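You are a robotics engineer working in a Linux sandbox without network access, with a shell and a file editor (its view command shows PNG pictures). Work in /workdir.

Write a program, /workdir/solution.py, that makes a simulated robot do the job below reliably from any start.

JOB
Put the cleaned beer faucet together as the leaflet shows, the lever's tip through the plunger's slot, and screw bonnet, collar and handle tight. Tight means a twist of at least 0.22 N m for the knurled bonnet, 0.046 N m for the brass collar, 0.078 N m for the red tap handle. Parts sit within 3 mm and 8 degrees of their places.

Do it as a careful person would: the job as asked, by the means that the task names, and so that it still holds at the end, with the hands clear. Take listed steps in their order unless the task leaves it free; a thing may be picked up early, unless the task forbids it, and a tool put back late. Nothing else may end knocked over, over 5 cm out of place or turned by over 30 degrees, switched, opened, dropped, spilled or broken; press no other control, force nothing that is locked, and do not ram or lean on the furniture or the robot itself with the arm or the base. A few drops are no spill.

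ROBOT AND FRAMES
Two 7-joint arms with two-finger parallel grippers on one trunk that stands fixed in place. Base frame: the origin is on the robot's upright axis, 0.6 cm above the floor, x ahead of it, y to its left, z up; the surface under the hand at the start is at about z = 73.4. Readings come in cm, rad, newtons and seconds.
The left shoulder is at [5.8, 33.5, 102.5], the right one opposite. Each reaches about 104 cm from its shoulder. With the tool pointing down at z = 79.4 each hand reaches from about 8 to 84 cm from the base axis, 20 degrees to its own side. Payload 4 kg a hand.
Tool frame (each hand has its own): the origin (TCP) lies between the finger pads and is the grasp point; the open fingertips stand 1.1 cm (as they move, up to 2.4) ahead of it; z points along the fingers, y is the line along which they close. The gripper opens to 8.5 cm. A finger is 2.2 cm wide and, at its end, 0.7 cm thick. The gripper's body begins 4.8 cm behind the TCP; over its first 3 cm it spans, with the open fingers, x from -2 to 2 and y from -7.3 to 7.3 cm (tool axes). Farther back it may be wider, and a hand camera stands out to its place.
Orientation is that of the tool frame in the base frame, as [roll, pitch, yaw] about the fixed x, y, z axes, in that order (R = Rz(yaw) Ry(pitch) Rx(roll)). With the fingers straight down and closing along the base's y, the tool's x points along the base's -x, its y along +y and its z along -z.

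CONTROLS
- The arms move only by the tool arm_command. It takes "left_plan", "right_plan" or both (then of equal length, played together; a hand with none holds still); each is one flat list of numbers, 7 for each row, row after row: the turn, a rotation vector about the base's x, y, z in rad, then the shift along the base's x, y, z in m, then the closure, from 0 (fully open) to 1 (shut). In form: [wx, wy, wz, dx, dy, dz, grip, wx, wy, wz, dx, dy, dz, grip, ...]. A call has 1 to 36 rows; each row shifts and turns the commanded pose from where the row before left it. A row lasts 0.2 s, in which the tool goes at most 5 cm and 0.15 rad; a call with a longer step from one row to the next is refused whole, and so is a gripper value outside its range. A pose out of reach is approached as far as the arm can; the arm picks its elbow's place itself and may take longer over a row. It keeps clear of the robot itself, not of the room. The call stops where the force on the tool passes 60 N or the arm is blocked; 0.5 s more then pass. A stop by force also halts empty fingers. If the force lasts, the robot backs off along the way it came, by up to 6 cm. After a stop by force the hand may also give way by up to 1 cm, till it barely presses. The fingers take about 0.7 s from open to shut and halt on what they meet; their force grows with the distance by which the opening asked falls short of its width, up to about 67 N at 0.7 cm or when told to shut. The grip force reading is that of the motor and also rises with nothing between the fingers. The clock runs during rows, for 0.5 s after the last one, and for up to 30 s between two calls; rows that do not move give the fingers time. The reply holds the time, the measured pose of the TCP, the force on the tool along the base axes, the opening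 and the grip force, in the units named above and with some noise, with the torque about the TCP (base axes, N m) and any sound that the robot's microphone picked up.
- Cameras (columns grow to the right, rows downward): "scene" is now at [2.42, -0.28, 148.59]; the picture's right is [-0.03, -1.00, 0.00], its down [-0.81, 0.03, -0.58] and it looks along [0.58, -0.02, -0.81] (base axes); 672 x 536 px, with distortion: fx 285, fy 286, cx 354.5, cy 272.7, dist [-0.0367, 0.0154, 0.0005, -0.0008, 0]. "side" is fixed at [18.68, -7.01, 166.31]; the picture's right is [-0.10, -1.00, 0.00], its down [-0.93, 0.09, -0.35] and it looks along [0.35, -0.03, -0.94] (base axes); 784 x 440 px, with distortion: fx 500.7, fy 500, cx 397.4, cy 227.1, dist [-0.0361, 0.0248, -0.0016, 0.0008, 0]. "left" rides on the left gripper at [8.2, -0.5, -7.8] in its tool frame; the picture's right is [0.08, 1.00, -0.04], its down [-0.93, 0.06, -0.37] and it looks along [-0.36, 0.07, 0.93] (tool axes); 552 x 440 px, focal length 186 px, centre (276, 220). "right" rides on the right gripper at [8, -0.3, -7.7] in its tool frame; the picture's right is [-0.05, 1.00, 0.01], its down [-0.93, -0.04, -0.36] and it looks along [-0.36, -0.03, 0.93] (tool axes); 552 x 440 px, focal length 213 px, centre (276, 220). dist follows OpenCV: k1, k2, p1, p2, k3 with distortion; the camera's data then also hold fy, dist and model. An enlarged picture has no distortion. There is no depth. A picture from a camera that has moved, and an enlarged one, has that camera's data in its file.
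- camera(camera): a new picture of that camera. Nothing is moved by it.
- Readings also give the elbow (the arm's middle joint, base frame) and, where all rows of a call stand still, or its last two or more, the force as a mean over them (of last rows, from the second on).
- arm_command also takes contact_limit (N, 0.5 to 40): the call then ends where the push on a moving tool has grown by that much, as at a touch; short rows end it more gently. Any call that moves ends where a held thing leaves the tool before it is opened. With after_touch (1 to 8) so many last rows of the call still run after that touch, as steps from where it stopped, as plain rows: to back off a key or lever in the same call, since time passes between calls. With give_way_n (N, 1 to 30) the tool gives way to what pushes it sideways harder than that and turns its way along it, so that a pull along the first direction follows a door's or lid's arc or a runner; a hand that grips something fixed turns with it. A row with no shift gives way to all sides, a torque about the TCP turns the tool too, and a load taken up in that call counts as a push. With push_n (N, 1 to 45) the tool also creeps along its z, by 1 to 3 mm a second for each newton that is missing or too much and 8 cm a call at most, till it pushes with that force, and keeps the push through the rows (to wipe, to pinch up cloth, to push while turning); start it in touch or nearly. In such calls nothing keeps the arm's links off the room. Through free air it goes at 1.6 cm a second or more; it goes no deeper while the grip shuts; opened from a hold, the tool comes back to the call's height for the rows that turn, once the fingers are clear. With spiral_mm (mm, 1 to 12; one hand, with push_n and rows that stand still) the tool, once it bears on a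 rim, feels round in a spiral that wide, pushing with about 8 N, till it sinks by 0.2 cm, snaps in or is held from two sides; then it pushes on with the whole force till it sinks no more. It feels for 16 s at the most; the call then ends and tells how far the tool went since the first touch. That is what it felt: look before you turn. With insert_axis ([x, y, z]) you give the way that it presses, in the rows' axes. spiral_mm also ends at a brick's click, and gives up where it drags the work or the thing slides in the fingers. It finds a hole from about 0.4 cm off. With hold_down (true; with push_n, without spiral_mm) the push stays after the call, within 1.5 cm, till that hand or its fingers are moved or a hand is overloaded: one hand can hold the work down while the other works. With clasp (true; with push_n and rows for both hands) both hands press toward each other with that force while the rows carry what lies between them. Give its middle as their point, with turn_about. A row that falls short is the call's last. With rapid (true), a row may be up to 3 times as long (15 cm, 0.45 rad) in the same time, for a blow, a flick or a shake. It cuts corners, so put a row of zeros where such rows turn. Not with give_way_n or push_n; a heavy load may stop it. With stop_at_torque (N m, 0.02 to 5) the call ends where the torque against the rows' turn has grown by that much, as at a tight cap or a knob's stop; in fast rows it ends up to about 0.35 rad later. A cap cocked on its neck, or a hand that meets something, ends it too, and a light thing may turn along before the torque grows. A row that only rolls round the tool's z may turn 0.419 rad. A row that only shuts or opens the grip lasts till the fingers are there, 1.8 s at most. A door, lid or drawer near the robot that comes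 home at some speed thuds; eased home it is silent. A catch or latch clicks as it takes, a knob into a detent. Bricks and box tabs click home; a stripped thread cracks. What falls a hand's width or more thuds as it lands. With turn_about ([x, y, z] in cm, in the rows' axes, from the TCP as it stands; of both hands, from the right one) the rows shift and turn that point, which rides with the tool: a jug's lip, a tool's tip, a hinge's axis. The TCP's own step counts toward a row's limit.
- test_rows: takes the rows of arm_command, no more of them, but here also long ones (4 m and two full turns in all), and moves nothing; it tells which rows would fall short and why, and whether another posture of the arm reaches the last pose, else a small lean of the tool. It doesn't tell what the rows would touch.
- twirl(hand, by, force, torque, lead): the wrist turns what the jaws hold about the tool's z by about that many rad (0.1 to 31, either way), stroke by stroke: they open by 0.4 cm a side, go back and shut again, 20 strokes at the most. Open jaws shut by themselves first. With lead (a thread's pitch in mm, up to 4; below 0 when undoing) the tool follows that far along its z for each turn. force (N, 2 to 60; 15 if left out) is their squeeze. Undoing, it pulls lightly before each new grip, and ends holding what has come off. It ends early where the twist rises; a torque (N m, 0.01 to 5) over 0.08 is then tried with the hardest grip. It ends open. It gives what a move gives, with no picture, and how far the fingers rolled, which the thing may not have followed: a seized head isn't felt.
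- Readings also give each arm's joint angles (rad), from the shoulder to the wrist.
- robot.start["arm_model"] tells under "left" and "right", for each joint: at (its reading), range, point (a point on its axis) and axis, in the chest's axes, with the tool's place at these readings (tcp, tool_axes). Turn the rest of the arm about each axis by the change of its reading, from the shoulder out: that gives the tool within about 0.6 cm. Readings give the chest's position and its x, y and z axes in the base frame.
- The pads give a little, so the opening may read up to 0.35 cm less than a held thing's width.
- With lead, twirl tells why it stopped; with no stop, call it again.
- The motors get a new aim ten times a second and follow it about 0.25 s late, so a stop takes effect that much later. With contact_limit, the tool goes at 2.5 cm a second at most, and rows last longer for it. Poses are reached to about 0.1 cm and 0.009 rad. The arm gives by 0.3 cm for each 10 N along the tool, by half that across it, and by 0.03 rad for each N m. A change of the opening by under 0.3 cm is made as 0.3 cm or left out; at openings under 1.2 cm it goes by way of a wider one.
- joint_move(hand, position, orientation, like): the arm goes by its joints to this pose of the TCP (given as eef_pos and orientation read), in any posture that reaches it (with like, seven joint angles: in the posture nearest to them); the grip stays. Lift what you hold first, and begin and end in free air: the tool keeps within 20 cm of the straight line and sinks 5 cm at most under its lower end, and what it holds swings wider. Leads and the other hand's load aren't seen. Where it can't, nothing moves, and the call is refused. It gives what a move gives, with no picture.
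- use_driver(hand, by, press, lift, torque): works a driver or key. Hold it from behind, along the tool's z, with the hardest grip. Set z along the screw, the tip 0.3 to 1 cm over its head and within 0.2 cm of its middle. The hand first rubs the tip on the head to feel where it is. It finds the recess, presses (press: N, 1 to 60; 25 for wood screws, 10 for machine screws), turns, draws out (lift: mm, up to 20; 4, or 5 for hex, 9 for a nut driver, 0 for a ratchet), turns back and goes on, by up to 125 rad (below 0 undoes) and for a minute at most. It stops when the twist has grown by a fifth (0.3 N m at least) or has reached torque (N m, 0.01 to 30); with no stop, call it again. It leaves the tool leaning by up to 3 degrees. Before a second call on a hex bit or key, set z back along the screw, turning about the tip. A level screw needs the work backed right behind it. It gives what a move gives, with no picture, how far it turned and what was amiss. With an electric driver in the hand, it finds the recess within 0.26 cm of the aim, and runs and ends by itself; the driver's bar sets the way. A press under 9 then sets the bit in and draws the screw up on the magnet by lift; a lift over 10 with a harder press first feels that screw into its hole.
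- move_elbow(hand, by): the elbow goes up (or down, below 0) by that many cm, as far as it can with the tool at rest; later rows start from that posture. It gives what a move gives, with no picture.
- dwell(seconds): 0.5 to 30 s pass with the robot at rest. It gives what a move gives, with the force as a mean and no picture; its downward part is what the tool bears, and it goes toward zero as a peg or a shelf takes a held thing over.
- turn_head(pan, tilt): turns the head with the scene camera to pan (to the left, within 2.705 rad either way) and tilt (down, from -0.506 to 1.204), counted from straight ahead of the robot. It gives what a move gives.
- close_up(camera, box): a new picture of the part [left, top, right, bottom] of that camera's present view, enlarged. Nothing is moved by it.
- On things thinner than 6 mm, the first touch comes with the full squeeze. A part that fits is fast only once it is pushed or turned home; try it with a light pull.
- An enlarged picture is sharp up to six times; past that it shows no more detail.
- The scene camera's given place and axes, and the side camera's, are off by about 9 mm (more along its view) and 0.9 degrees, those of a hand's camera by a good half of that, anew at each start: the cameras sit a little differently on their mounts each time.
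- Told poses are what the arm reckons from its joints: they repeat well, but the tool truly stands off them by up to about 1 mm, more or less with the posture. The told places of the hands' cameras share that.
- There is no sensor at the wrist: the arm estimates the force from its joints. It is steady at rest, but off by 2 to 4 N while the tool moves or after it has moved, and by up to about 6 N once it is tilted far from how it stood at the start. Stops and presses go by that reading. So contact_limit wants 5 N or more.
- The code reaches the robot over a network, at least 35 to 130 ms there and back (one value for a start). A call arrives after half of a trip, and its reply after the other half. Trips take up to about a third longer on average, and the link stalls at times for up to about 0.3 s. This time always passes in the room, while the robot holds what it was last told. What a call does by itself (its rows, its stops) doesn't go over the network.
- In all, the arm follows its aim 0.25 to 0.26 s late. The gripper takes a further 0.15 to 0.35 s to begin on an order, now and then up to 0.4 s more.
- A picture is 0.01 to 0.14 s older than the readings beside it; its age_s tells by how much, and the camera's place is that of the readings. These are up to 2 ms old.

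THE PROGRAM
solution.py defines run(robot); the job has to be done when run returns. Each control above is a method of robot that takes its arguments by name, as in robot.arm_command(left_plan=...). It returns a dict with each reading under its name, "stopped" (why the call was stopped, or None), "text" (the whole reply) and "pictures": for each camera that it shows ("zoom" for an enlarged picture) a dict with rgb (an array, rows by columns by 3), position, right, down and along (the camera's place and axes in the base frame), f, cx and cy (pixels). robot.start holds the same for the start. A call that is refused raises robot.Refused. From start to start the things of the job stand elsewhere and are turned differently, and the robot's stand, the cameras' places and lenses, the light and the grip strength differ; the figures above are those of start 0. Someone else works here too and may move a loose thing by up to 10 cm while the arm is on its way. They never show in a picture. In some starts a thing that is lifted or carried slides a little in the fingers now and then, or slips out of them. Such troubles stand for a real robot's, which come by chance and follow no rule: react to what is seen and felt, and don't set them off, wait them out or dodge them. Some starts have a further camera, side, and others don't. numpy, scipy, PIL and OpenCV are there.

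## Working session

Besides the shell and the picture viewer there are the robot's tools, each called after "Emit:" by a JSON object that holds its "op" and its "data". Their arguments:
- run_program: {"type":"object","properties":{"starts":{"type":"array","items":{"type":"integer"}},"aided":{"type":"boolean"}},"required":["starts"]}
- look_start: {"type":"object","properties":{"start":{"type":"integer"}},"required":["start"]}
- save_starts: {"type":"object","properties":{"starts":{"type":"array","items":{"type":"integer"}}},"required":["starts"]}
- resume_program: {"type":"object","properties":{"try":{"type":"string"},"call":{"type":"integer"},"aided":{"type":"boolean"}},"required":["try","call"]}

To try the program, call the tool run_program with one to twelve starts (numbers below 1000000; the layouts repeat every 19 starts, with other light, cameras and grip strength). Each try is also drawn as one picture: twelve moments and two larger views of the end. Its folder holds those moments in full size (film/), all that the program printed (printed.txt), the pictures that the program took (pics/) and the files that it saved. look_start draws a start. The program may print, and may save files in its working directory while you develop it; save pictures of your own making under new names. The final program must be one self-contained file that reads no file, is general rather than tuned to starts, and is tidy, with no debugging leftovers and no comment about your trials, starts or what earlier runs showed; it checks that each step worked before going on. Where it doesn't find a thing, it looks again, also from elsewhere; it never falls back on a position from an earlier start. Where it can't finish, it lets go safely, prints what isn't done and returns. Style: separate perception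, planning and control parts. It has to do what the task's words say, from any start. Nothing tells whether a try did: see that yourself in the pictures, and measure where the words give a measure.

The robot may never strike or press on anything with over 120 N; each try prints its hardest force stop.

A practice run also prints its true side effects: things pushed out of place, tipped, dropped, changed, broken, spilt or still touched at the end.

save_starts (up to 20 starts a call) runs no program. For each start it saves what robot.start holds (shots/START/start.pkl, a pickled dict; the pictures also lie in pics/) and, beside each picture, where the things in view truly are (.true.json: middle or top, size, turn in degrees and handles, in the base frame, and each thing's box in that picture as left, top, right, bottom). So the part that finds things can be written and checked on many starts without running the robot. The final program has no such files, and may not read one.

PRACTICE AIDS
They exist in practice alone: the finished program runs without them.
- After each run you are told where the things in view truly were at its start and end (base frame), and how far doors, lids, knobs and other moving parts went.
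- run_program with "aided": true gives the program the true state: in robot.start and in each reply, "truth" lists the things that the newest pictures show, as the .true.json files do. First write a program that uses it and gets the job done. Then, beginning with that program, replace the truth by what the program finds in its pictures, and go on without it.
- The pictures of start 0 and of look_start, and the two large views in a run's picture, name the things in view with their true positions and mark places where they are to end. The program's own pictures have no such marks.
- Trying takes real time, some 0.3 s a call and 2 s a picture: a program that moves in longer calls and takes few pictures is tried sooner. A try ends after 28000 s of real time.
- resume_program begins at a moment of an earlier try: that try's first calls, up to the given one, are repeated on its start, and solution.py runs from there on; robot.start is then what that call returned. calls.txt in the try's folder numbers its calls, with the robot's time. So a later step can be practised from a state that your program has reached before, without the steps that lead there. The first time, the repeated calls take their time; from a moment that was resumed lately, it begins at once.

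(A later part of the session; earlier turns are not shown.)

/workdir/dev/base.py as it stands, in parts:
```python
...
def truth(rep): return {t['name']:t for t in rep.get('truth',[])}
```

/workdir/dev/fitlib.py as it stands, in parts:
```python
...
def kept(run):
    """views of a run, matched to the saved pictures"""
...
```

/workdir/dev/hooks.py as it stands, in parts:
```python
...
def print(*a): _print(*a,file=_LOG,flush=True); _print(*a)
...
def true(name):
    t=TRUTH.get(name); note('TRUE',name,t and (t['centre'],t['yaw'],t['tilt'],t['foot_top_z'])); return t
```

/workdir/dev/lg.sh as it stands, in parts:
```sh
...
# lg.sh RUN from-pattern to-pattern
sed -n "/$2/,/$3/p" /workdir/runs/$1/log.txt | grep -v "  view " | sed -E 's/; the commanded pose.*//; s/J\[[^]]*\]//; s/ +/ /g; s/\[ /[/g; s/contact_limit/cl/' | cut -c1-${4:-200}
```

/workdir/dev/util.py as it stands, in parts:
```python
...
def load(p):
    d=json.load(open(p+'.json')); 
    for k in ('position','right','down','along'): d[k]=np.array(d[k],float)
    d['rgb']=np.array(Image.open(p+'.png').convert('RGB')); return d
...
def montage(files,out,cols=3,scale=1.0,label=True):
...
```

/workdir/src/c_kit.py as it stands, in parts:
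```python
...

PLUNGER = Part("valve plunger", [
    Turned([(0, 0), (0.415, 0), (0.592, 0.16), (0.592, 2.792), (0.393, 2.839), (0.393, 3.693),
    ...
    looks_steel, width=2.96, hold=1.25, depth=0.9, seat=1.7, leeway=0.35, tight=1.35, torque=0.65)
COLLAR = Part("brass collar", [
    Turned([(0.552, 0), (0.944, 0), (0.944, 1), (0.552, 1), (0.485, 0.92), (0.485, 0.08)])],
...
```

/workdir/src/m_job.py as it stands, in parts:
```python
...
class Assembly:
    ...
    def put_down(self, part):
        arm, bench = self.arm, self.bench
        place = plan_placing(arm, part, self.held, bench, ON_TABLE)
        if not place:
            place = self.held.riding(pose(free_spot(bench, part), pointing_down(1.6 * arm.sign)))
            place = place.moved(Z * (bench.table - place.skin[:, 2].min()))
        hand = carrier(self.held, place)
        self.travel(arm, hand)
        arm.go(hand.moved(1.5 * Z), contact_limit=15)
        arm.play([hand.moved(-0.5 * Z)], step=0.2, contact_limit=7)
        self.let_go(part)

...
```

```bash
cd /workdir && for r in 021_start16 021_start22 021_start33 020_start11 020_start13 020_start8; do echo == $r; grep "'by'\|^## tighten\|TRUE \(knurled\|brass\|red\)" runs/$r/log.txt | awk '/^## tighten/{on=1; printf "\n%s: ", $4} /by/{match($0,/rolled: [-0-9.]+/); r=substr($0,RSTART+8,RLENGTH-8); match($0,/strokes: [0-9]+/); s=substr($0,RSTART+9,RLENGTH-9); printf "[%s/%s]", r, s; want=1} /TRUE/{if(want){match($0,/\], [-0-9.]+/); printf "%s ", substr($0,RSTART+3,RLENGTH-5); want=0}}'; echo; done; grep -h "'by'" runs/02[01]*/log.txt | sed -E 's/.*stopped: //; s/[0-9.]+/N/g' | sort | uniq -c
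```

```text
== 021_start16

bonnet: [16.546/8]178 [4.992/4]176 
bonnet: [1.012/2]175 [5.48/6]173 [7.802/6]170 [0.82/2]170 [4.66/4]168 [0.733/2]168 [6.964/4]166 
bonnet: [0.489/2]165 [4.677/5]164 [4.677/5]163 [0.384/2]163 [4.66/5]162 [0.384/2]161 [0.541/2]161 
bonnet: [7.889/7]160 [0.209/2]160 
collar: [17.104/6]56 [6.685/4]21 [0.035/2]22 
tap: [16.93/6]82 [6.842/4]37 [0.035/2]37 
== 021_start22

bonnet: [16.598/7]-100 [0.017/2]-98 
collar: [17.279/6]77 [9.879/5]-138 [0.035/2]-135 
tap: [17.279/6]128 [9.879/5]-95 [0.035/2]-98 
== 021_start33

bonnet: [17.104/6]71 [3.002/3]-120 [0.017/2]-123 
collar: [17.104/6]50 [13.422/6]2 [0.157/2]1 
tap: [17.104/6]-178 [13.404/6]123 [0.035/2]124 
== 020_start11

bonnet: [16.93/6]161 [0.367/2]125 [0.017/2]123 
collar: [16.93/6]-73 [4.381/4]31 [0.035/2]30 
tap: [16.755/6]-32 [4.416/4]57 [0.017/2]58 
== 020_start13

bonnet: [14.661/6]155 [3.194/4]-39 [0.017/2]-39 
collar: [14.661/6]67 [7.261/5]2 [0.035/2]2 
tap: [14.486/6]-18 [7.54/5]-97 [0.035/2]-97 
== 020_start8

      1   [N] l  {'by': N, 'force': N, 'torque': N, 'lead': N} p[N -N N] lean[ N -N] yaw-N f[-N  N  N] wN gN J[ N  N  -N  N   N  N  N] fingers rolled: N | strokes: N
      1   [N] l  {'by': N, 'force': N, 'torque': N, 'lead': N} p[N -N N] lean[N N   ] yaw-N f[N N N] wN gN J[ N  N  -N  N   N  N  N] fingers rolled: N | strokes: N
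      1   [N] l  {'by': N, 'force': N, 'torque': N, 'lead': N} p[N -N N] lean[N N] yaw-N f[-N -N   N ] wN gN J[ N  N -N  N  N  N  N] fingers rolled: N | strokes: N
      1   [N] r  {'by': N, 'force': N, 'torque': N, 'lead': N} p[ N  -N  N] lean[-N -N] yaw-N f[-N  N  N] wN gN J[ N  N  N  N -N  N -N] fingers rolled: N | strokes: N
      1   [N] r  {'by': N, 'force': N, 'torque': N, 'lead': N} p[ N -N   N] lean[N N ] yaw-N f[ N -N  N] wN gN J[ N  N  N  N  -N  N -N] fingers rolled: N | strokes: N
      1   [N] r  {'by': N, 'force': N, 'torque': N, 'lead': N} p[ N -N  N ] lean[N  N] yaw-N f[-N  N  N] wN gN J[ N  N  N  N -N  N -N] fingers rolled: N | strokes: N
      1   [N] r  {'by': N, 'force': N, 'torque': N, 'lead': N} p[ N -N  N] lean[ N -N] yaw-N f[ N -N -N] wN gN J[ N  N  N  N -N  N -N ] fingers rolled: N | strokes: N
      1   [N] r  {'by': N, 'force': N, 'torque': N, 'lead': N} p[ N -N  N] lean[ N -N] yaw-N f[-N -N -N] wN gN J[ N  N  N  N -N  N -N] fingers rolled: N | strokes: N
      1   [N] r  {'by': N, 'force': N, 'torque': N, 'lead': N} p[ N -N  N] lean[ N -N] yaw-N f[N  N N] wN gN J[ N  N  N  N -N  N -N] fingers rolled: N | strokes: N
      1   [N] r  {'by': N, 'force': N, 'torque': N, 'lead': N} p[ N -N  N] lean[-N   N] yaw-N f[ N -N  N] wN gN J[ N  N  N  N -N  N -N ] fingers rolled: N | strokes: N
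      1   [N] r  {'by': N, 'force': N, 'torque': N, 'lead': N} p[ N -N  N] lean[-N -N] yaw-N f[ N -N -N] wN gN J[ N  N  N  N -N  N -N] fingers rolled: N | strokes: N
      1   [N] r  {'by': N, 'force': N, 'torque': N, 'lead': N} p[ N -N  N] lean[-N -N] yaw-N f[-N  -N -N] wN gN J[ N  N  N  N -N  N -N ] fingers rolled: N | strokes: N
      1   [N] r  {'by': N, 'force': N, 'torque': N, 'lead': N} p[ N -N  N] lean[N N] yaw-N f[N N N ] wN gN J[ N  N  N  N -N  N -N ] fingers rolled: N | strokes: N
      1 it turns too hard, or the strokes slip, at about N N m
      1 the grip shut on nothing
     44 the twist at the wrist rose to the torque asked for
```

```bash
cd /workdir && ls runs/021_start16; grep -h "'by'" runs/021_start16/log.txt | sed -E 's/.*fingers rolled/rolled/' | head -5; for r in runs/02[01]*; do echo $r $(grep -o "w[0-9.]* g[0-9.]*" $r/log.txt | sed 's/.* g//' | sort -n | tail -1); done; grep -n "twirl" runs/021_start16/calls.txt | head -5
```

```text
calls.txt
film
film.png
kept.pkl
log.txt
pics
printed.txt
solution.py
rolled: 16.546 | strokes: 8 | stopped: the twist at the wrist rose to the torque asked for
rolled: 4.992 | strokes: 4 | stopped: the grip shut on nothing
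rolled: 1.012 | strokes: 2 | stopped: the twist at the wrist rose to the torque asked for
rolled: 5.48 | strokes: 6 | stopped: the twist at the wrist rose to the torque asked for
rolled: 7.802 | strokes: 6 | stopped: the twist at the wrist rose to the torque asked for
runs/020_start11 29.7
runs/020_start13 45.8
runs/020_start8 58.1
runs/021_start16 30.4
runs/021_start22 47.5
runs/021_start33 68.1
runs/021_start8 47.7
154:154 353.4 s twirl
159:159 400.7 s twirl
170:170 435.3 s twirl
174:174 488.8 s twirl
177:177 547.4 s twirl
```

```bash
cd /workdir && grep -h "too hard" runs/021_start16/log.txt | sed -E 's/.*fingers rolled/rolled/'; sed -n '/## pick valve/,/## pick ball/p' runs/021_start33/log.txt | grep -v "  view \|FIT \(board\|rest\|leaflet\|red\|knur\|ball\|blue\|black\|brass\|faucet\)" | sed -E 's/; the commanded pose.*//; s/J\[[^]]*\]//; s/ +/ /g; s/\[ /[/g; s/contact_limit/cl/; s/valve plunger/P/; s/\] s[0-9.]+ sup/] sup/' | cut -c1-170 | head -75
```

```text
rolled: 6.964 | strokes: 4 | stopped: it turns too hard, or the strokes slip, at about 0.53 N m
## pick P cpu 33
 plan P seats 0.2466060726836326 right [0. 0. 0. -1.89]
 [75.2] r n9 d[12.49 17.41 -12.03] p[52.45 -40.57 87.96] lean[0.002 0.006] yaw-1.894 f[0.4 0.4 1. ] w2.95 g0.1 
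 FIT P [54.455 -34.703 76.286] x [-0. -0. -1.] z [-0.305 -0.952 0. ] sup0.65 0.67 0.48 [1.04 0.82 0.63] ERR[-0.05 -0.03 0.09]
 FIT P [54.443 -34.734 76.196] x [0. 0. -1.] z [-0.305 -0.952 -0.005] sup0.60 0.6 0.49 [1.04 0.81 0.61] ERR[-0.06 -0.06 -0.02]
 [78.8] r n3 d[0.09 0.02 -6.14] {'cl': 12} p[52.49 -40.5 81.84] lean[0.002 0.006] yaw-1.885 f[-1. -1.7 1.5] w2.95 g0.0 
 FIT P [54.475 -34.726 76.286] x [-0. -0. -1.] z [-0.304 -0.953 0. ] sup0.65 0.68 0.48 [0.99 0.78 0.52] ERR[-0.02 -0.05 0.09]
 FIT P [54.464 -34.756 76.229] x [0. 0. -1.] z [-0.304 -0.953 -0.002] sup0.59 0.6 0.49 [0.99 0.77 0.51] ERR[-0.03 -0.08 0.02]
 roll -4.0 0.8714298653466647
 [82.0] r n11 d[0.03 -0.02 -4.2 ] {'cl': 10} p[52.52 -40.61 77.67] lean[0.002 0.006] yaw-1.885 f[1.5 0.1 1. ] w2.95 g0.1 
 [83.0] r n2 d[0.03 -0.02 0.04] p[52.54 -40.61 77.7 ] lean[0.004 0.006] yaw-1.885 f[1.4 0.1 1. ] w2.95 g0.1 
 [84.0] r n2 d[0.03 0. -0.07] p[52.6 -40.6 77.6] lean[0.002 0.006] yaw-1.885 f[1.8 -0.3 0.7] w2.95 g0.2 
 [86.4] r n3 d[0. 0. 0.] p[52.64 -40.6 77.61] lean[0.004 0.006] yaw-1.885 f[1.6 -0.6 0.4] w1.96 g54.8 
 TRUE P ([53.6, -37.8, 76.3], -108.0, 1, [75.2, 77.3])
 [89.0] r n10 d[0. 0. 4.2] {'cl': 20} p[52.6 -40.59 81.84] lean[0.002 0.006] yaw-1.885 f[2.2 -1.8 -2. ] w1.96 g54.1 
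## insert P cpu 34
 [90.3] r n6 d[-1.85 8.22 6.25] p[51.7 -36.45 88.16] lean[0.001 0.003] yaw-1.857 f[0. -0.9 1.2] w1.12 g0.1 stopped in row 4 (right hand): the held thing left the tool
Setback with the P: stopped in row 4 (right hand): the held thing left the tool
## recover P cpu 34
 [91.9] r n3 d[0. 0. 0.] p[51.69 -36.45 88.14] lean[0.001 0.004] yaw-1.857 f[-0.2 -0.2 0.8] w3.0 g0.0 
 [93.3] r n4 d[-0.01 0. 4.18] p[51.7 -36.45 92.35] lean[0.003 0.004] yaw-1.857 f[2.4 -0.5 1.6] w3.0 g0.0 
 [94.2] r n1 d[0.01 0. 0.01] p[51.7 -36.45 92.33] lean[0.001 0.004] yaw-1.857 f[2.3 -0.3 1.6] w3.0 g0.1 
 [96.4] r n8 d[-11.7 -21.55 7.65] p[40. -57.98 99.99] lean[0.004 0.002] yaw-2.198 f[1.3 -0.1 -0.5] w3.0 g0.0 
## stock cpu 34
 FIT P [54.357 -34.987 76.286] x [-0. -0. -1.] z [-0.316 -0.949 0. ] sup0.00 0.25 0.0 [1.19 1.17 1.3 ] ERR[0.12 11.1 1.69]
 FIT P [52.885 -39.386 76.286] x [0. 0. -1.] z [0.321 0.947 0. ] sup0.00 0.25 0.0 [1.56 1.54 1.7 ] ERR[0.74 12.92 1.69]
## search P cpu 58
 FIT P [54.415 -34.888 76.286] x [-0. -0. -1.] z [-0.321 -0.947 0. ] sup0.00 0.22 0.0 [1.21 1.21 1.33] ERR[0.16 11.2 1.69]
 FIT P [52.889 -39.374 76.286] x [0. 0. -1.] z [0.323 0.946 0. ] sup0.00 0.22 0.0 [1.55 1.54 1.71] ERR[0.75 12.93 1.69]
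 FIT P [50.147 -50.752 74.324] x [0.07 0.03 -1. ] z [0.894 0.442 0.077] sup0.69 0.69 0.71 [0.71 0.52 0.29] ERR[-0.12 -0.1 -0.02]
 FIT P [56.355 -48.104 74.324] x [-0.07 -0.03 -1. ] z [-0.938 -0.338 0.077] sup0.36 0.36 0.66 [0.78 0.55 0.45] ERR[0.08 -0.01 -0.02]
 FIT P [50.147 -50.752 74.324] x [0.07 0.03 -1. ] z [0.894 0.442 0.077] sup0.69 0.69 0.71 [0.71 0.52 0.29] ERR[-0.12 -0.1 -0.02]
 TRUE P ([53.2, -49.2, 74.6], 27.0, 143, [72.9, 76.2])
## pick P cpu 59
 plan P seats 1.349186086101338 right [0.111 -0.225 0. -5.824]
 [129.4] r n30 d[15.81 10.05 -11.83] p[55.75 -47.91 88.18] lean[0.108 -0.227] yaw-5.824 f[0.3 1.1 -1.1] w3.0 g0.1 
 FIT P [50.318 -50.711 74.324] x [0.07 0.03 -1. ] z [0.892 0.446 0.077] sup0.76 0.76 0.6 [0.72 0.55 0.39] ERR[0.05 -0.04 -0.02]
 FIT P [50.328 -50.71 74.268] x [0.08 0.04 -1. ] z [0.891 0.446 0.089] sup0.68 0.68 0.6 [0.72 0.55 0.39] ERR[0.05 -0.05 -0.04]
 [133.6] r n3 d[0.16 0.07 -7.66] {'cl': 12} p[55.89 -47.85 80.58] lean[0.108 -0.226] yaw-5.823 f[1.5 -0.2 -0.1] w3.0 g0.0 
 FIT P [50.342 -50.688 74.324] x [0.07 0.03 -1. ] z [0.891 0.448 0.077] sup0.78 0.78 0.62 [0.68 0.5 0.32] ERR[0.07 -0.02 -0.02]
 FIT P [50.337 -50.69 74.312] x [0.07 0.04 -1. ] z [0.89 0.448 0.083] sup0.70 0.7 0.61 [0.69 0.5 0.31] ERR[0.06 -0.02 -0.02]
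 roll 38.0 0.9346039347107645
 plan P seats 1.790851578657443 right [0.622 0.24 0. -5.79 ]
 [136.5] r n9 d[0.37 0.05 8.37] p[56.2 -47.83 88.97] lean[0.622 0.239] yaw-5.792 f[1.3 -0.2 0.3] w3.0 g0.0 
 FIT P [50.34 -50.695 74.324] x [-0.22 0.58 -0.79] z [0.892 0.446 0.077] sup0.70 0.7 0.68 [0.82 0.59 0.39] ERR[0.07 -0.03 -0.02]
 FIT P [50.348 -50.679 74.25 ] x [-0.22 0.58 -0.79] z [0.891 0.446 0.084] sup0.63 0.63 0.69 [0.83 0.58 0.38] ERR[0.07 -0.02 -0.07]
 [140.8] r n3 d[0.01 -0.02 -7.91] {'cl': 12} p[56.19 -47.82 80.98] lean[0.624 0.24 ] yaw-5.792 f[0.7 0.9 0.9] w3.0 g0.0 
 FIT P [50.341 -50.709 74.324] x [-0.22 0.58 -0.79] z [0.89 0.45 0.077] sup0.72 0.72 0.66 [0.74 0.52 0.3 ] ERR[0.06 -0.03 -0.02]
 FIT P [50.339 -50.714 74.336] x [-0.22 0.58 -0.79] z [0.89 0.45 0.076] sup0.63 0.63 0.66 [0.74 0.52 0.3 ] ERR[0.06 -0.04 -0.01]
 roll -2.0 0.8822961331183579
 [143.9] r n11 d[-0.01 0.02 -4.2 ] {'cl': 10} p[56.21 -47.77 76.9 ] lean[0.622 0.241] yaw-5.793 f[0.1 -0.2 -0.1] w3.0 g0.1 
 [145.0] r n2 d[0.03 -0.03 -0.03] p[56.23 -47.77 76.88] lean[0.623 0.239] yaw-5.792 f[0.9 0.1 0.9] w3.0 g0.1 
 [146.0] r n2 d[0.03 -0.03 -0.03] p[56.26 -47.81 76.85] lean[0.623 0.239] yaw-5.792 f[0.7 0.1 1. ] w3.0 g0.0 
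 [147.0] r n2 d[0.03 0.06 -0.03] p[56.27 -47.84 76.81] lean[0.623 0.239] yaw-5.792 f[0.9 0. 1.1] w3.0 g0.1 
 [148.1] r n2 d[0.03 -0.03 0.06] p[56.31 -47.85 76.82] lean[0.623 0.241] yaw-5.793 f[-0.4 0.5 -0.2] w3.0 g0.1 
 [149.7] r n3 d[0. 0. 0.] p[56.33 -47.83 76.94] lean[0.623 0.243] yaw-5.787 f[1.2 -0.8 0.7] w0.84 g0.8 stopped in row 3 (right hand): the held thing left the tool
 TRUE P ([52.4, -48.1, 74.9], 34.0, 148, [73.2, 76.5])
Setback with the P: the jaws closed to 0.8 cm, not to 2.0.
## recover P cpu 60
 [151.2] r n3 d[0. 0. 0.] p[56.31 -47.85 76.9 ] lean[0.623 0.243] yaw-5.787 f[1.6 -1.9 0.4] w2.95 g0.1 
 [152.6] r n4 d[-0.02 -0.02 4.16] p[56.29 -47.83 81.11] lean[0.623 0.243] yaw-5.787 f[0.9 1.3 -2. ] w2.95 g0.0 
 [154.3] r n2 d[-0.02 0.02 7.78] p[56.28 -47.81 88.8 ] lean[0.623 0.243] yaw-5.787 f[1.4 -0.8 -0.1] w2.95 g0.1 
 [161.5] r n32 d[-16.29 -10.17 11.12] p[39.87 -58.09 99.96] lean[-0.003 -0. ] yaw-2.201 f[1.8 -0.1 1.3] w2.95 g0.1 
## stock cpu 61
 FIT P [54.413 -34.878 76.286] x [-0. -0. -1.] z [-0.322 -0.947 0. ] sup0.00 0.22 0.0 [1.2 1.19 1.32] ERR[0.66 10.61 1.69]
 FIT P [52.865 -39.392 76.286] x [0. 0. -1.] z [0.324 0.946 0. ] sup0.00 0.24 0.0 [1.56 1.55 1.71] ERR[1.23 12.31 1.69]
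## search P cpu 84
 FIT P [54.417 -34.887 76.286] x [-0. -0. -1.] z [-0.322 -0.947 0. ] sup0.00 0.22 0.0 [1.2 1.2 1.33] ERR[0.66 10.6 1.69]
 FIT P [52.889 -39.371 76.286] x [0. 0. -1.] z [0.325 0.946 0. ] sup0.00 0.22 0.0 [1.55 1.53 1.71] ERR[1.25 12.33 1.69]
 FIT P [49.68 -50.424 74.324] x [0.07 0.04 -1. ] z [0.853 0.517 0.077] sup0.73 0.73 0.66 [0.72 0.52 0.29] ERR[-0.22 -0.13 -0.02]
 FIT P [49.162 -49.571 74.324] x [0.07 0.02 -1. ] z [0.961 0.265 0.077] sup0.31 0.32 0.49 [0.74 0.55 0.37] ERR[-0.38 -0.1 -0.02]
 FIT P [49.68 -50.424 74.324] x [0.07 0.04 -1. ] z [0.853 0.517 0.077] sup0.73 0.73 0.66 [0.72 0.52 0.29] ERR[-0.22 -0.13 -0.02]
 TRUE P ([52.7, -48.6, 74.6], 32.0, 110, [73.1, 76.1])
## pick P cpu 85
 plan P seats 2.124432817406176 right [0.13 -0.215 0. -5.739]
```

```bash
cd /workdir && sed -n '/## pick valve/,/## pick ball/p' runs/021_start33/log.txt | grep "plan \|roll\|TRUE\|Setback\|^## \|n3 d\[0. 0. 0.\]\| at \|along" | sed -E 's/; the commanded pose.*//; s/J\[[^]]*\]//; s/ +/ /g; s/\[ /[/g; s/contact_limit/cl/; s/valve plunger/P/; s/\] s[0-9.]+ sup/] sup/' | cut -c1-150 | tail -n +24 | grep -v "## stock\|## search\|## recover\| w2.9\| w3.0"; sed -n '/## pick brass/,/## insert brass/p' runs/021_start33/log.txt | grep -v "  view \|FIT \(board\|rest\|leaflet\|red\|knur\|ball\|blue\|black\|faucet\)" | sed -E 's/; the commanded pose.*//; s/J\[[^]]*\]//; s/ +/ /g; s/\[ /[/g; s/contact_limit/cl/; s/brass collar/C/; s/\] s[0-9.]+ sup/] sup/' | cut -c1-170 | head -16
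```

```text
 TRUE P ([52.7, -48.6, 74.6], 32.0, 110, [73.1, 76.1])
## pick P cpu 85
 plan P seats 2.124432817406176 right [0.13 -0.215 0. -5.739]
 roll 70.0 0.8256073609766993
 plan P seats 3.693139385991852 right [0.655 0.336 0. -5.695]
 roll 4.0 0.7586261038685768
 [216.7] r n3 d[0. 0. 0.] p[55.76 -47.05 76.67] lean[0.659 0.333] yaw-5.698 f[1.3 -1.3 0.6] w1.36 g22.4 
 TRUE P ([51.9, -47.8, 74.9], 37.0, 115, [73.5, 76.3])
Setback with the P: the jaws closed to 1.4 cm, not to 2.0.
 TRUE P ([51.7, -47.7, 74.6], 37.0, 133, [72.9, 76.2])
## pick P cpu 111
 plan P seats 2.9013898115877765 right [0.148 -0.203 0. -5.653]
 roll 48.00000000000001 0.9707769448649426
 plan P seats 3.7106398539409415 right [0.653 0.41 0. -5.613]
 roll -6.000000000000001 0.7080594942430866
 [280.9] r n3 d[0. 0. 0.] p[54.51 -45.69 76.71] lean[0.571 0.345] yaw-5.615 f[2. -0.5 1.4] w1.36 g12.5 
 TRUE P ([50.8, -46.9, 74.8], 41.0, 142, [73.4, 76.2])
Setback with the P: the jaws closed to 1.4 cm, not to 2.0.
 TRUE P ([50.7, -46.8, 74.6], 40.0, 146, [72.9, 76.2])
## pick P cpu 136
 plan P seats 3.358643992881928 right [0.103 -0.014 0. -5.586]
 roll 34.0 0.9201130201639148
 plan P seats 4.020462613674398 right [0.499 0.329 0. -5.565]
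 roll 0.0 0.8883625473281498
 [343.8] r n3 d[0. 0. 0.] p[53.24 -44.7 76.75] lean[0.493 0.332] yaw-5.564 f[-0.4 -2.9 0.3] w1.44 g24.2 
 TRUE P ([49.9, -46.3, 74.7], 46.0, 136, [73.1, 76.3])
Setback with the P: the jaws closed to 1.4 cm, not to 2.0.
 TRUE P ([49.5, -46.0, 74.6], 48.0, 170, [73.2, 76.0])
## pick P cpu 159
 plan P seats 3.826229923902222 right [0.056 -0.052 0. -5.462]
 roll 10.0 0.9237886857302202
 [397.5] r n3 d[0. 0. 0.] p[51.69 -43.94 76.37] lean[0.164 0.078] yaw-5.443 f[0.2 -3.1 10.3] w1.92 g67.8 
 TRUE P ([49.6, -45.8, 74.6], 46.0, 159, [73.1, 76.1])
## insert P cpu 160
 roll -4.0 0.7271285284726271
 TRUE P ([55.4, -30.4, 81.7], -106.0, 170, [80.6, 82.9])
 [420.2] r n21 d[1.33 5.35 0. ] {'cl': 8} p[56.02 -27.66 83.47] lean[-0.014 0.015] yaw-1.824 f[-1.5 -1. 0.8] w1.92 g67.1 stopped in row 20 (right hand
 at [0.199 -0.035 0.111]
 at [0.199 -0.035 0.111]
 along P -1.624612171983071
 TRUE P ([56.8, -24.9, 81.7], -105.0, 169, [80.6, 82.9])
## pick ball lever cpu 161
## pick C cpu 176
 plan C seats 1.1468869584883454 right [0. 0. 0. -1.833]
 [728.3] r n9 d[-2.83 24.57 1.7 ] p[54.33 1.41 91.73] lean[-0.002 0.001] yaw-1.835 f[1.2 -0.2 -0.3] w2.95 g0.0 
 FIT C [54.33 1.384 74.555] x [1. 0. 0.] z [0. 0. 1.] sup0.65 0.82 0.4 [0.49 0.43 0.33] ERR[-0.07 -0.02 -0.02]
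 FIT C [54.327 1.377 74.501] x [1. -0. 0.] z [-0.003 -0.013 1. ] sup0.64 0.73 0.44 [0.49 0.42 0.32] ERR[-0.07 -0.03 -0.08]
 [734.5] r n4 d[-0.06 0.07 -10.39] {'cl': 12} p[54.3 1.42 81.35] lean[-0.002 0.001] yaw-1.835 f[0.5 0.4 1. ] w2.95 g0.0 
 FIT C [54.348 1.384 74.555] x [1. 0. 0.] z [0. 0. 1.] sup0.90 0.9 0.64 [0.46 0.39 0.27] ERR[-0.05 -0.02 -0.02]
 FIT C [54.339 1.369 74.519] x [1. 0. -0.] z [0.004 -0.002 1. ] sup0.80 0.8 0.68 [0.45 0.38 0.26] ERR[-0.06 -0.03 -0.06]
 [737.7] r n11 d[0.02 0. -4.2 ] {'cl': 10} p[54.32 1.37 77.08] lean[-0.002 0.001] yaw-1.835 f[0.2 -0.6 2.2] w2.95 g0.1 
 [739.3] r n3 d[0. 0. 0.] p[54.34 1.38 77.23] lean[-0.002 0.001] yaw-1.835 f[0.5 -0.8 2.2] w1.96 g42.6 
 TRUE C ([54.3, 1.4, 75.1], -40.0, 0, [74.5, 75.6])
 [741.9] r n10 d[0. 0. 4.2] {'cl': 20} p[54.35 1.43 81.44] lean[-0.002 0.001] yaw-1.835 f[-0.2 0. -2.2] w1.96 g42.8 
## insert C cpu 179
```

```bash
cd /workdir && grep -n -B9 -A2 "Setback with the brass" runs/021_start33/log.txt | grep -v "  view " | sed -E 's/; the commanded pose.*//; s/J\[[^]]*\]//; s/ +/ /g; s/\[ /[/g; s/contact_limit/cl/; s/brass collar/C/; s/\] s[0-9.]+ sup/] sup/' | cut -c1-220; echo; sed -n '/## stock/,/## pick valve/p' runs/021_start22/log.txt | grep "FIT \(knur\|brass\)" | head -4 | sed -E 's/ +/ /g; s/\[ /[/g;'
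```

```text
726- [749.7] r n2 d[-0.05 -0.04 0.01] p[57.12 -23.39 90.94] lean[-0.002 -0.001] yaw-1.819 f[-1.4 -0.3 0.3] w1.96 g43.0 
727- [750.7] r n2 d[-0.01 0.06 0.04] p[57.02 -23.25 90.95] lean[-0.002 -0.001] yaw-1.817 f[-1.4 -0.3 0. ] w1.96 g42.5 
728- [751.8] r n2 d[0.13 -0.06 -0.09] p[57.18 -23.37 90.81] lean[-0.002 -0.001] yaw-1.819 f[-1.5 0.5 0.4] w1.96 g42.3 
729- [752.8] r n2 d[-0.04 -0.02 0.06] p[57.18 -23.37 90.96] lean[-0.002 -0.001] yaw-1.817 f[-1.5 -0.2 -0.1] w1.96 g42.8 
730- [755.4] r n10 d[-0.01 0. -2.05] {'cl': 8} p[57.2 -23.28 89.34] lean[-0. -0.002] yaw-1.817 f[-3.2 0.9 7.1] w1.96 g42.6 
731- at [0.046 0.039 0.302]
732- [764.2] r n3 d[0. 0. 0.] {'push_n': 8, 'spiral_mm': 3, 'insert_axis': [-0.0, -0.0, -1.0]} p[57.15 -23.33 89.26] lean[0.007 -0.016] yaw-1.816 f[-2.1 0.3 7.3] w1.88 g39.2 the right tool went since the first touch: [-0
733- at [0.033 0.009 0.223]
734- [765.7] r n6 d[0. 0. 2.27] {'cl': 20} p[57.16 -23.36 89.43] lean[0.007 -0.01 ] yaw-1.816 f[-0.8 -0.2 2.1] w1.88 g38.6 stopped in row 4 (right hand): the force on the tool changed by as much as was asked
735:Setback with the C: stopped in row 4 (right hand): the force on the tool changed by as much as was asked
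736-## recover C cpu 180
737- [767.3] r n3 d[0. 0. 0.] p[57.15 -23.34 89.33] lean[0.008 -0.018] yaw-1.816 f[-1.2 0.2 0.7] w3.0 g0.6 

 FIT knurled bonnet [71.242 -8.148 75.018] x [0. 0. -1.] z [0.024 1. 0. ] s1.014 sup0.83 0.83 0.92 [1.03 0.76 0.66] ERR[7.47 -4.21 -0.38]
 FIT knurled bonnet [63.807 -2.809 74.322] x [1. 0. 0.] z [0. 0. 1.] s1.014 sup0.83 0.83 1.0 [0.82 0.81 0.86] ERR[0.01 -0.01 0.06]
 FIT brass collar [62.468 -8.36 74.322] x [1. 0. 0.] z [0. 0. 1.] s1.014 sup0.86 0.86 0.58 [0.75 0.67 0.56] ERR[-0.03 0.04 0.03]
 FIT brass collar [62.126 -8.315 74.322] x [1. 0. 0.] z [0. 0. 1.] s1.014 sup0.29 0.31 0.47 [0.66 0.63 0.56] ERR[-0.37 0.09 0.03]
```

```bash
cd /workdir && for r in runs/01[6-9]* runs/02[01]*; do awk -v r=$(basename $r) 'BEGIN{printf "%s", r} /^## insert/{printf " | %s:", $4} /^## (tighten|pick|recover)/{ } /^    at /{gsub(/[][]/,""); printf " %s", $4} END{print ""}' $r/log.txt | cut -c1-260; done
```

```text
016_start0
017_start0
018_start11
018_start8
019_start11
019_start13
019_start16
019_start8
020_start11 | plunger: 0.031 | lever: -0.037 | ball: 0.024 | friction: -0.038 | bonnet: 0.132 | collar: 0.056 | tap: -0.206
020_start13 | plunger: 0.064 | lever: -0.116 | ball: -0.05 | friction: 0.049 | bonnet: 0.066 | collar: -0.005 | tap: -0.029
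020_start8 | plunger: 4.52 0.072 | lever: 0.381 0.371 0.388 0.402 0.33 0.342
021_start16 | plunger: 0.008 0.008 | lever: 0. 0. 0. | ball: 0.008 0.008 | friction: -0.032 -0.032 | bonnet: -0.076 -0.076 | collar: -0.019 -0.019 | tap: -0.063 -0.063
021_start22 | plunger: -0.007 -0.007 | lever: -0.171 -0.171 -0.171 | ball: 0.015 0.015 | friction: 0.021 0.021 | bonnet: -0.028 -0.028 | collar: 0.124 0.124 | tap: 0.17 0.17
021_start33 | plunger: | plunger: 0.111 0.111 | lever: 0.829 0.762 0.782 0.732 0.773 0.794 0.751 0.682 0.492 0.153 0.153 | ball: -0.027 -0.027 | friction: 0.035 0.035 | bonnet: 0.083 0.083 | collar: 0.302 0.223 | tap: 0.15 0.15
021_start8 | plunger: 0.031 0.031 | lever: 0.564 0.575 0.525 0.485 0.525 0.545 0.555 0.505 0.545 0.525 0.525 0.676 0.676 0.635 0.665 0.676 0.655 0.598 0.495 -0.084 -0.084 | ball: -0.098 -0.098 | friction: -0.079 -0.079
```

```bash
cd /workdir && cat > dev/endtruth.py <<'E'
import pickle,sys,glob
for r in sys.argv[1:]:
  for d in sorted(glob.glob('/workdir/runs/'+r)):
    K=pickle.load(open(d+'/kept.pkl','rb')); T=K[-1]['truth']
    print(d.split('/')[-1], ' '.join('%s:%s y%d t%d'%(n.split()[-1][:4],T[n]['centre'],T[n]['yaw'],T[n]['tilt']) for n in T if any(w in n for w in ('plunger','lever','faucet'))))
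E
python3 dev/endtruth.py '02[01]*'; sed -n '/## insert ball lever/,/## pick black/p' runs/021_start33/log.txt | grep -v "  view " | sed -E 's/; the commanded pose.*//; s/J\[[^]]*\]//; s/ +/ /g; s/\[ /[/g; s/contact_limit/cl/; s/brass collar/C/; s/\] s[0-9.]+ sup/] sup/' | cut -c1-150 | grep -v "n[2-4] d\[[-0-9. ]*\] p" | head -40
```

```text
020_start11 plun:[64.5, -14.2, 82.6] y-105 t8 leve:[64.9, -12.6, 85.6] y-109 t0 rest:[56.2, -29.3, 75.5] y-109 t0 leaf:[89.7, -20.0, 87.1] y-110 t0
020_start13 plun:[56.7, -5.9, 81.6] y-82 t9 leve:[56.5, -4.2, 84.5] y-86 t0 rest:[58.4, -23.3, 74.8] y-54 t0 leaf:[87.2, 4.1, 87.2] y-84 t0
020_start8 plun:[66.2, 9.8, 81.9] y-84 t2 leve:[65.9, 11.4, 90.1] y-67 t1 rest:[78.1, -13.0, 75.0] y-101 t0 leaf:[82.1, 20.4, 88.0] y-84 t0
021_start16 plun:[59.4, -23.3, 82.1] y-103 t5 leve:[59.8, -21.8, 84.8] y83 t0 rest:[63.2, -37.0, 75.6] y-97 t0 leaf:[81.3, -36.0, 86.8] y-101 t0
021_start22 plun:[58.6, -28.3, 81.3] y-102 t2 leve:[59.0, -26.7, 84.1] y-111 t0 rest:[61.4, -44.7, 74.6] y-107 t0 leaf:[87.3, -24.7, 86.6] y-119 t0
021_start33 plun:[56.8, -24.8, 81.7] y-104 t169 leve:[57.2, -23.2, 84.6] y76 t0 rest:[53.9, -36.9, 74.9] y-108 t0 leaf:[89.0, -27.1, 87.5] y-100 t0
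021_start8 plun:[66.2, 9.8, 81.9] y-84 t1 leve:[66.0, 11.4, 84.8] y-88 t0 rest:[78.1, -13.0, 75.0] y-100 t0 leaf:[82.1, 20.4, 88.0] y-84 t0
## insert ball lever cpu 162
 [440.7] r n17 d[6.87 -16.49 7.69] p[55.07 -19.84 92.88] lean[0.003 -0.004] yaw-2.603 f[1.2 1. -1.5] w0.92 g65.0 
 FIT held was [-0.021 -0.011 6.351] x [-0.71 0.71 -0. ] z [0.003 0.002 -1. ] sup0.00 
 FIT held same [-0.008 -0.008 6.357] x [-0.71 0.71 -0. ] z [0.005 0.003 -1. ] sup0.54 
 FIT held other [0.093 -0.011 6.279] x [-0.71 0.71 0.01] z [-0.006 0.004 -1. ] sup0.61 
 TRUE ball lever ([57.2, -23.3, 89.8], 128.0, 1, [86.5, 93.2])
 FIT ball lever [57.215 -23.274 86.601] x [-0.24 -0.97 -0.01] z [-0.005 -0.009 1. ] sup0.00 ERR[-0. -0.01 0.13]
 FIT faucet [57.175 -23.218 81.833] x [-0.24 -0.97 0. ] z [0. 0. 1.] sup0.66 
 [444.3] r n2 d[-0.04 0.03 -1.96] {'cl': 12} p[57.11 -23.22 90.99] lean[-0.006 0.007] yaw-2.603 f[-0.7 1. 0.7] w0.92 g64.5 
 [448.3] r n14 d[0. 0. -3.44] {'cl': 8} p[57.14 -23.25 88.41] lean[-0.007 0.001] yaw-2.603 f[-0.4 0.6 0.6] w0.92 g65.2 stopped in row 12 (right hand):
 at [0.013 0.034 0.829]
 [465.5] r n3 d[0. 0. 0.] {'push_n': 8, 'spiral_mm': 3, 'insert_axis': [-0.0, -0.0, -1.0]} p[56.95 -23.34 88.34] lean[0.001 -0.019] yaw-2.608 f[1.6 -2
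 at [0.063 -0.017 0.762]
 [468.2] r n7 d[0. 0. -1.26] {'cl': 8} p[56.87 -23.41 88.36] lean[-0.004 -0.021] yaw-2.353 f[0.4 -1. 1.1] w0.92 g64.2 stopped in row 3 (right hand): t
 at [0.166 -0.079 0.782]
 [471.1] r n7 d[0. 0. -1.26] {'cl': 8} p[57.02 -23.47 88.31] lean[0.008 -0.015] yaw-2.107 f[-0.1 -1.4 2.2] w0.92 g64.4 stopped in row 4 (right hand): 
 at [0.121 0.003 0.732]
 [474.0] r n7 d[0. 0. -1.26] {'cl': 8} p[56.93 -23.43 88.35] lean[0.007 -0.019] yaw-2.355 f[0.2 0.4 1.4] w0.92 g64.7 stopped in row 4 (right hand): th
 at [0.105 -0.041 0.773]
 [477.0] r n7 d[0. 0. -1.26] {'cl': 8} p[57. -23.3 88.37] lean[-0. -0.024] yaw-2.610 f[-1.1 -0.3 1.6] w0.92 g64.5 stopped in row 4 (right hand): the f
 at [0.013 0.058 0.794]
 [479.9] r n7 d[0. 0. -1.26] {'cl': 8} p[56.96 -23.28 88.33] lean[-0.003 -0.013] yaw-2.859 f[-0.4 0.6 0.2] w0.92 g64.0 stopped in row 4 (right hand): 
 at [0.054 -0.033 0.751]
 [482.9] r n7 d[0. 0. -1.26] {'cl': 8} p[56.97 -23.25 88.26] lean[-0.006 -0.017] yaw-3.111 f[1.6 -1.5 2. ] w0.92 g64.2 stopped in row 5 (right hand): 
 at [0.056 0.009 0.682]
 [486.0] r n7 d[0. 0. -1.26] {'cl': 8} p[56.99 -23.2 88.07] lean[-0.011 -0.015] yaw-3.357 f[0.5 -0.3 2.2] w0.92 g64.2 stopped in row 5 (right hand): t
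 at [0.058 0.017 0.492]
 [489.4] r n7 d[0. 0. -1.26] {'cl': 8} p[57. -23.2 87.73] lean[-0.014 -0.016] yaw-3.603 f[1.8 -4. 6.5] w0.92 g64.6 stopped in row 7 (right hand): the 
 at [0.097 0.04 0.153]
 at [0.097 0.04 0.153]
 FIT faucet [57.202 -23.249 81.822] x [-0.24 -0.97 0. ] z [0. 0. 1.] sup0.63 
 FIT ball lever [57.203 -23.257 81.237] x [-0.95 -0.32 -0. ] z [-0.001 -0.003 1. ] sup0.64 0.64 1.0 [1.08 1.03 1.21] ERR[0. 0.03 -0.04]
 FIT ball lever [57.205 -23.259 81.287] x [-0.95 -0.32 0. ] z [0.003 -0.006 1. ] sup0.63 0.63 1.0 [1.09 1.03 1.21] ERR[0.01 0.02 0.01]
 along ball lever -0.5612085218055484
 TRUE ball lever ([57.2, -23.3, 84.6], 76.0, 0, [81.3, 87.9])
## pick black ball washer cpu 163
```

```bash
cd /workdir && cat > dev/timeline.py <<'E'
import pickle,sys,glob
for r in sys.argv[1:]:
  for d in sorted(glob.glob('/workdir/runs/'+r)):
    K=pickle.load(open(d+'/kept.pkl','rb')); last=None; out=[]
    for k in K:
        T=k['truth']
        if 'valve plunger' not in T or 'ball lever' not in T: continue
        p,l=T['valve plunger'],T['ball lever']
        dy=(l['yaw']-p['yaw']+90)%180-90 if abs(l['centre'][2]-p['centre'][2]-2.9)<.5 else None
        cur=(int(p['tilt']),dy and int(dy))
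        if cur!=last: out.append('%s %s:%s/%s'%(k['tag'].split()[0][:3] if k['tag'] else '',k['tag'].split()[-1][:4] if k['tag'] else '',*cur)); last=cur
    print(d.split('/')[-1],' | '.join(out[-12:]))
E
python3 dev/timeline.py '017*' '019_start1[13]' '020_start1*' '021_start[123]*'; python3 - <<'E'
import json,glob
f=sorted(glob.glob('/workdir/shots/0/pics/*.true.json'))[0]
for f in sorted(glob.glob('/workdir/shots/0/pics/*scene.true.json')):
    for t in json.load(open(f)):
        if any(w in t['name'] for w in ('plunger','lever','faucet','stand')): print(t)
E
```

```text
017_start0  :1/-8
019_start11  :0/None
019_start13  :0/None
020_start11  :0/None | ins plun:11/None | ins leve:11/0.0 | ins wash:11/-1 | tig hand:9/-4 | tig hand:8/-4
020_start13  :0/None | ins plun:11/None | ins leve:11/0.0 | tig hand:9/-4
021_start16  :0/None | ins plun:1/None | ins plun:6/None | ins leve:3/7 | ins wash:2/7 | ins wash:3/7 | tig bonn:4/7 | tig bonn:4/6 | tig bonn:5/6
021_start22  :0/None | ins plun:12/None | ins plun:3/None | ins leve:4/0.0 | ins wash:2/0.0 | tig bonn:11/2 | tig hand:6/-6 | tig hand:2/-9
021_start33  :0/None | rec plun:143/24 | rec plun:110/19 | rec plun:133/14 | rec plun:146/11 | rec plun:170/3 | ins plun:170/None | ins plun:169/None | ins leve:169/0.0Traceback (most recent call last):
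  File "<stdin>", line 5, in <module>
  File "<stdin>", line 5, in <genexpr>
TypeError: string indices must be integers, not 'str'
```

```bash
cd /workdir && for r in runs/019* runs/02[01]*; do echo $(basename $r) $(sed -n '/## insert valve/,/## pick ball/p' $r/log.txt | grep "roll \|TRUE valve" | sed -E 's/ +/ /g; s/TRUE valve plunger \(\[[^]]*\], [-0-9.]*, ([0-9]+).*/T\1/; s/(roll [-0-9]+)[0-9.]* (0\...).*/\1(\2)/' | head -8); done; cat > dev/t6.py <<'E'
exec(open('/workdir/dev/fitlib.py').read())
ims=[];lab=[]
for r in ('020_start11','020_start13','021_start22','021_start16'):
    V=[v for v in kept(r) if v.tag=='insert valve plunger']
    ims.append(V[2].rgb); lab.append('%s T%s'%(r,V[2].truth['valve plunger']['tilt']))
montage(ims,'/workdir/tmp/m.png',4,0.6,lab)
E
python3 dev/t6.py
```

```text
019_start11
019_start13
019_start16
019_start8
020_start11 T0 T11
020_start13 T0 T11
020_start8 T3 T6
021_start16 roll -4(0.90) T1 T6
021_start22 roll 8(0.85) T12 T3
021_start33 T143 roll 38(0.93) roll -2(0.88) T148 T110 roll 70(0.82) roll 4(0.75) T115
021_start8 roll -4(0.94) T2 T11
```

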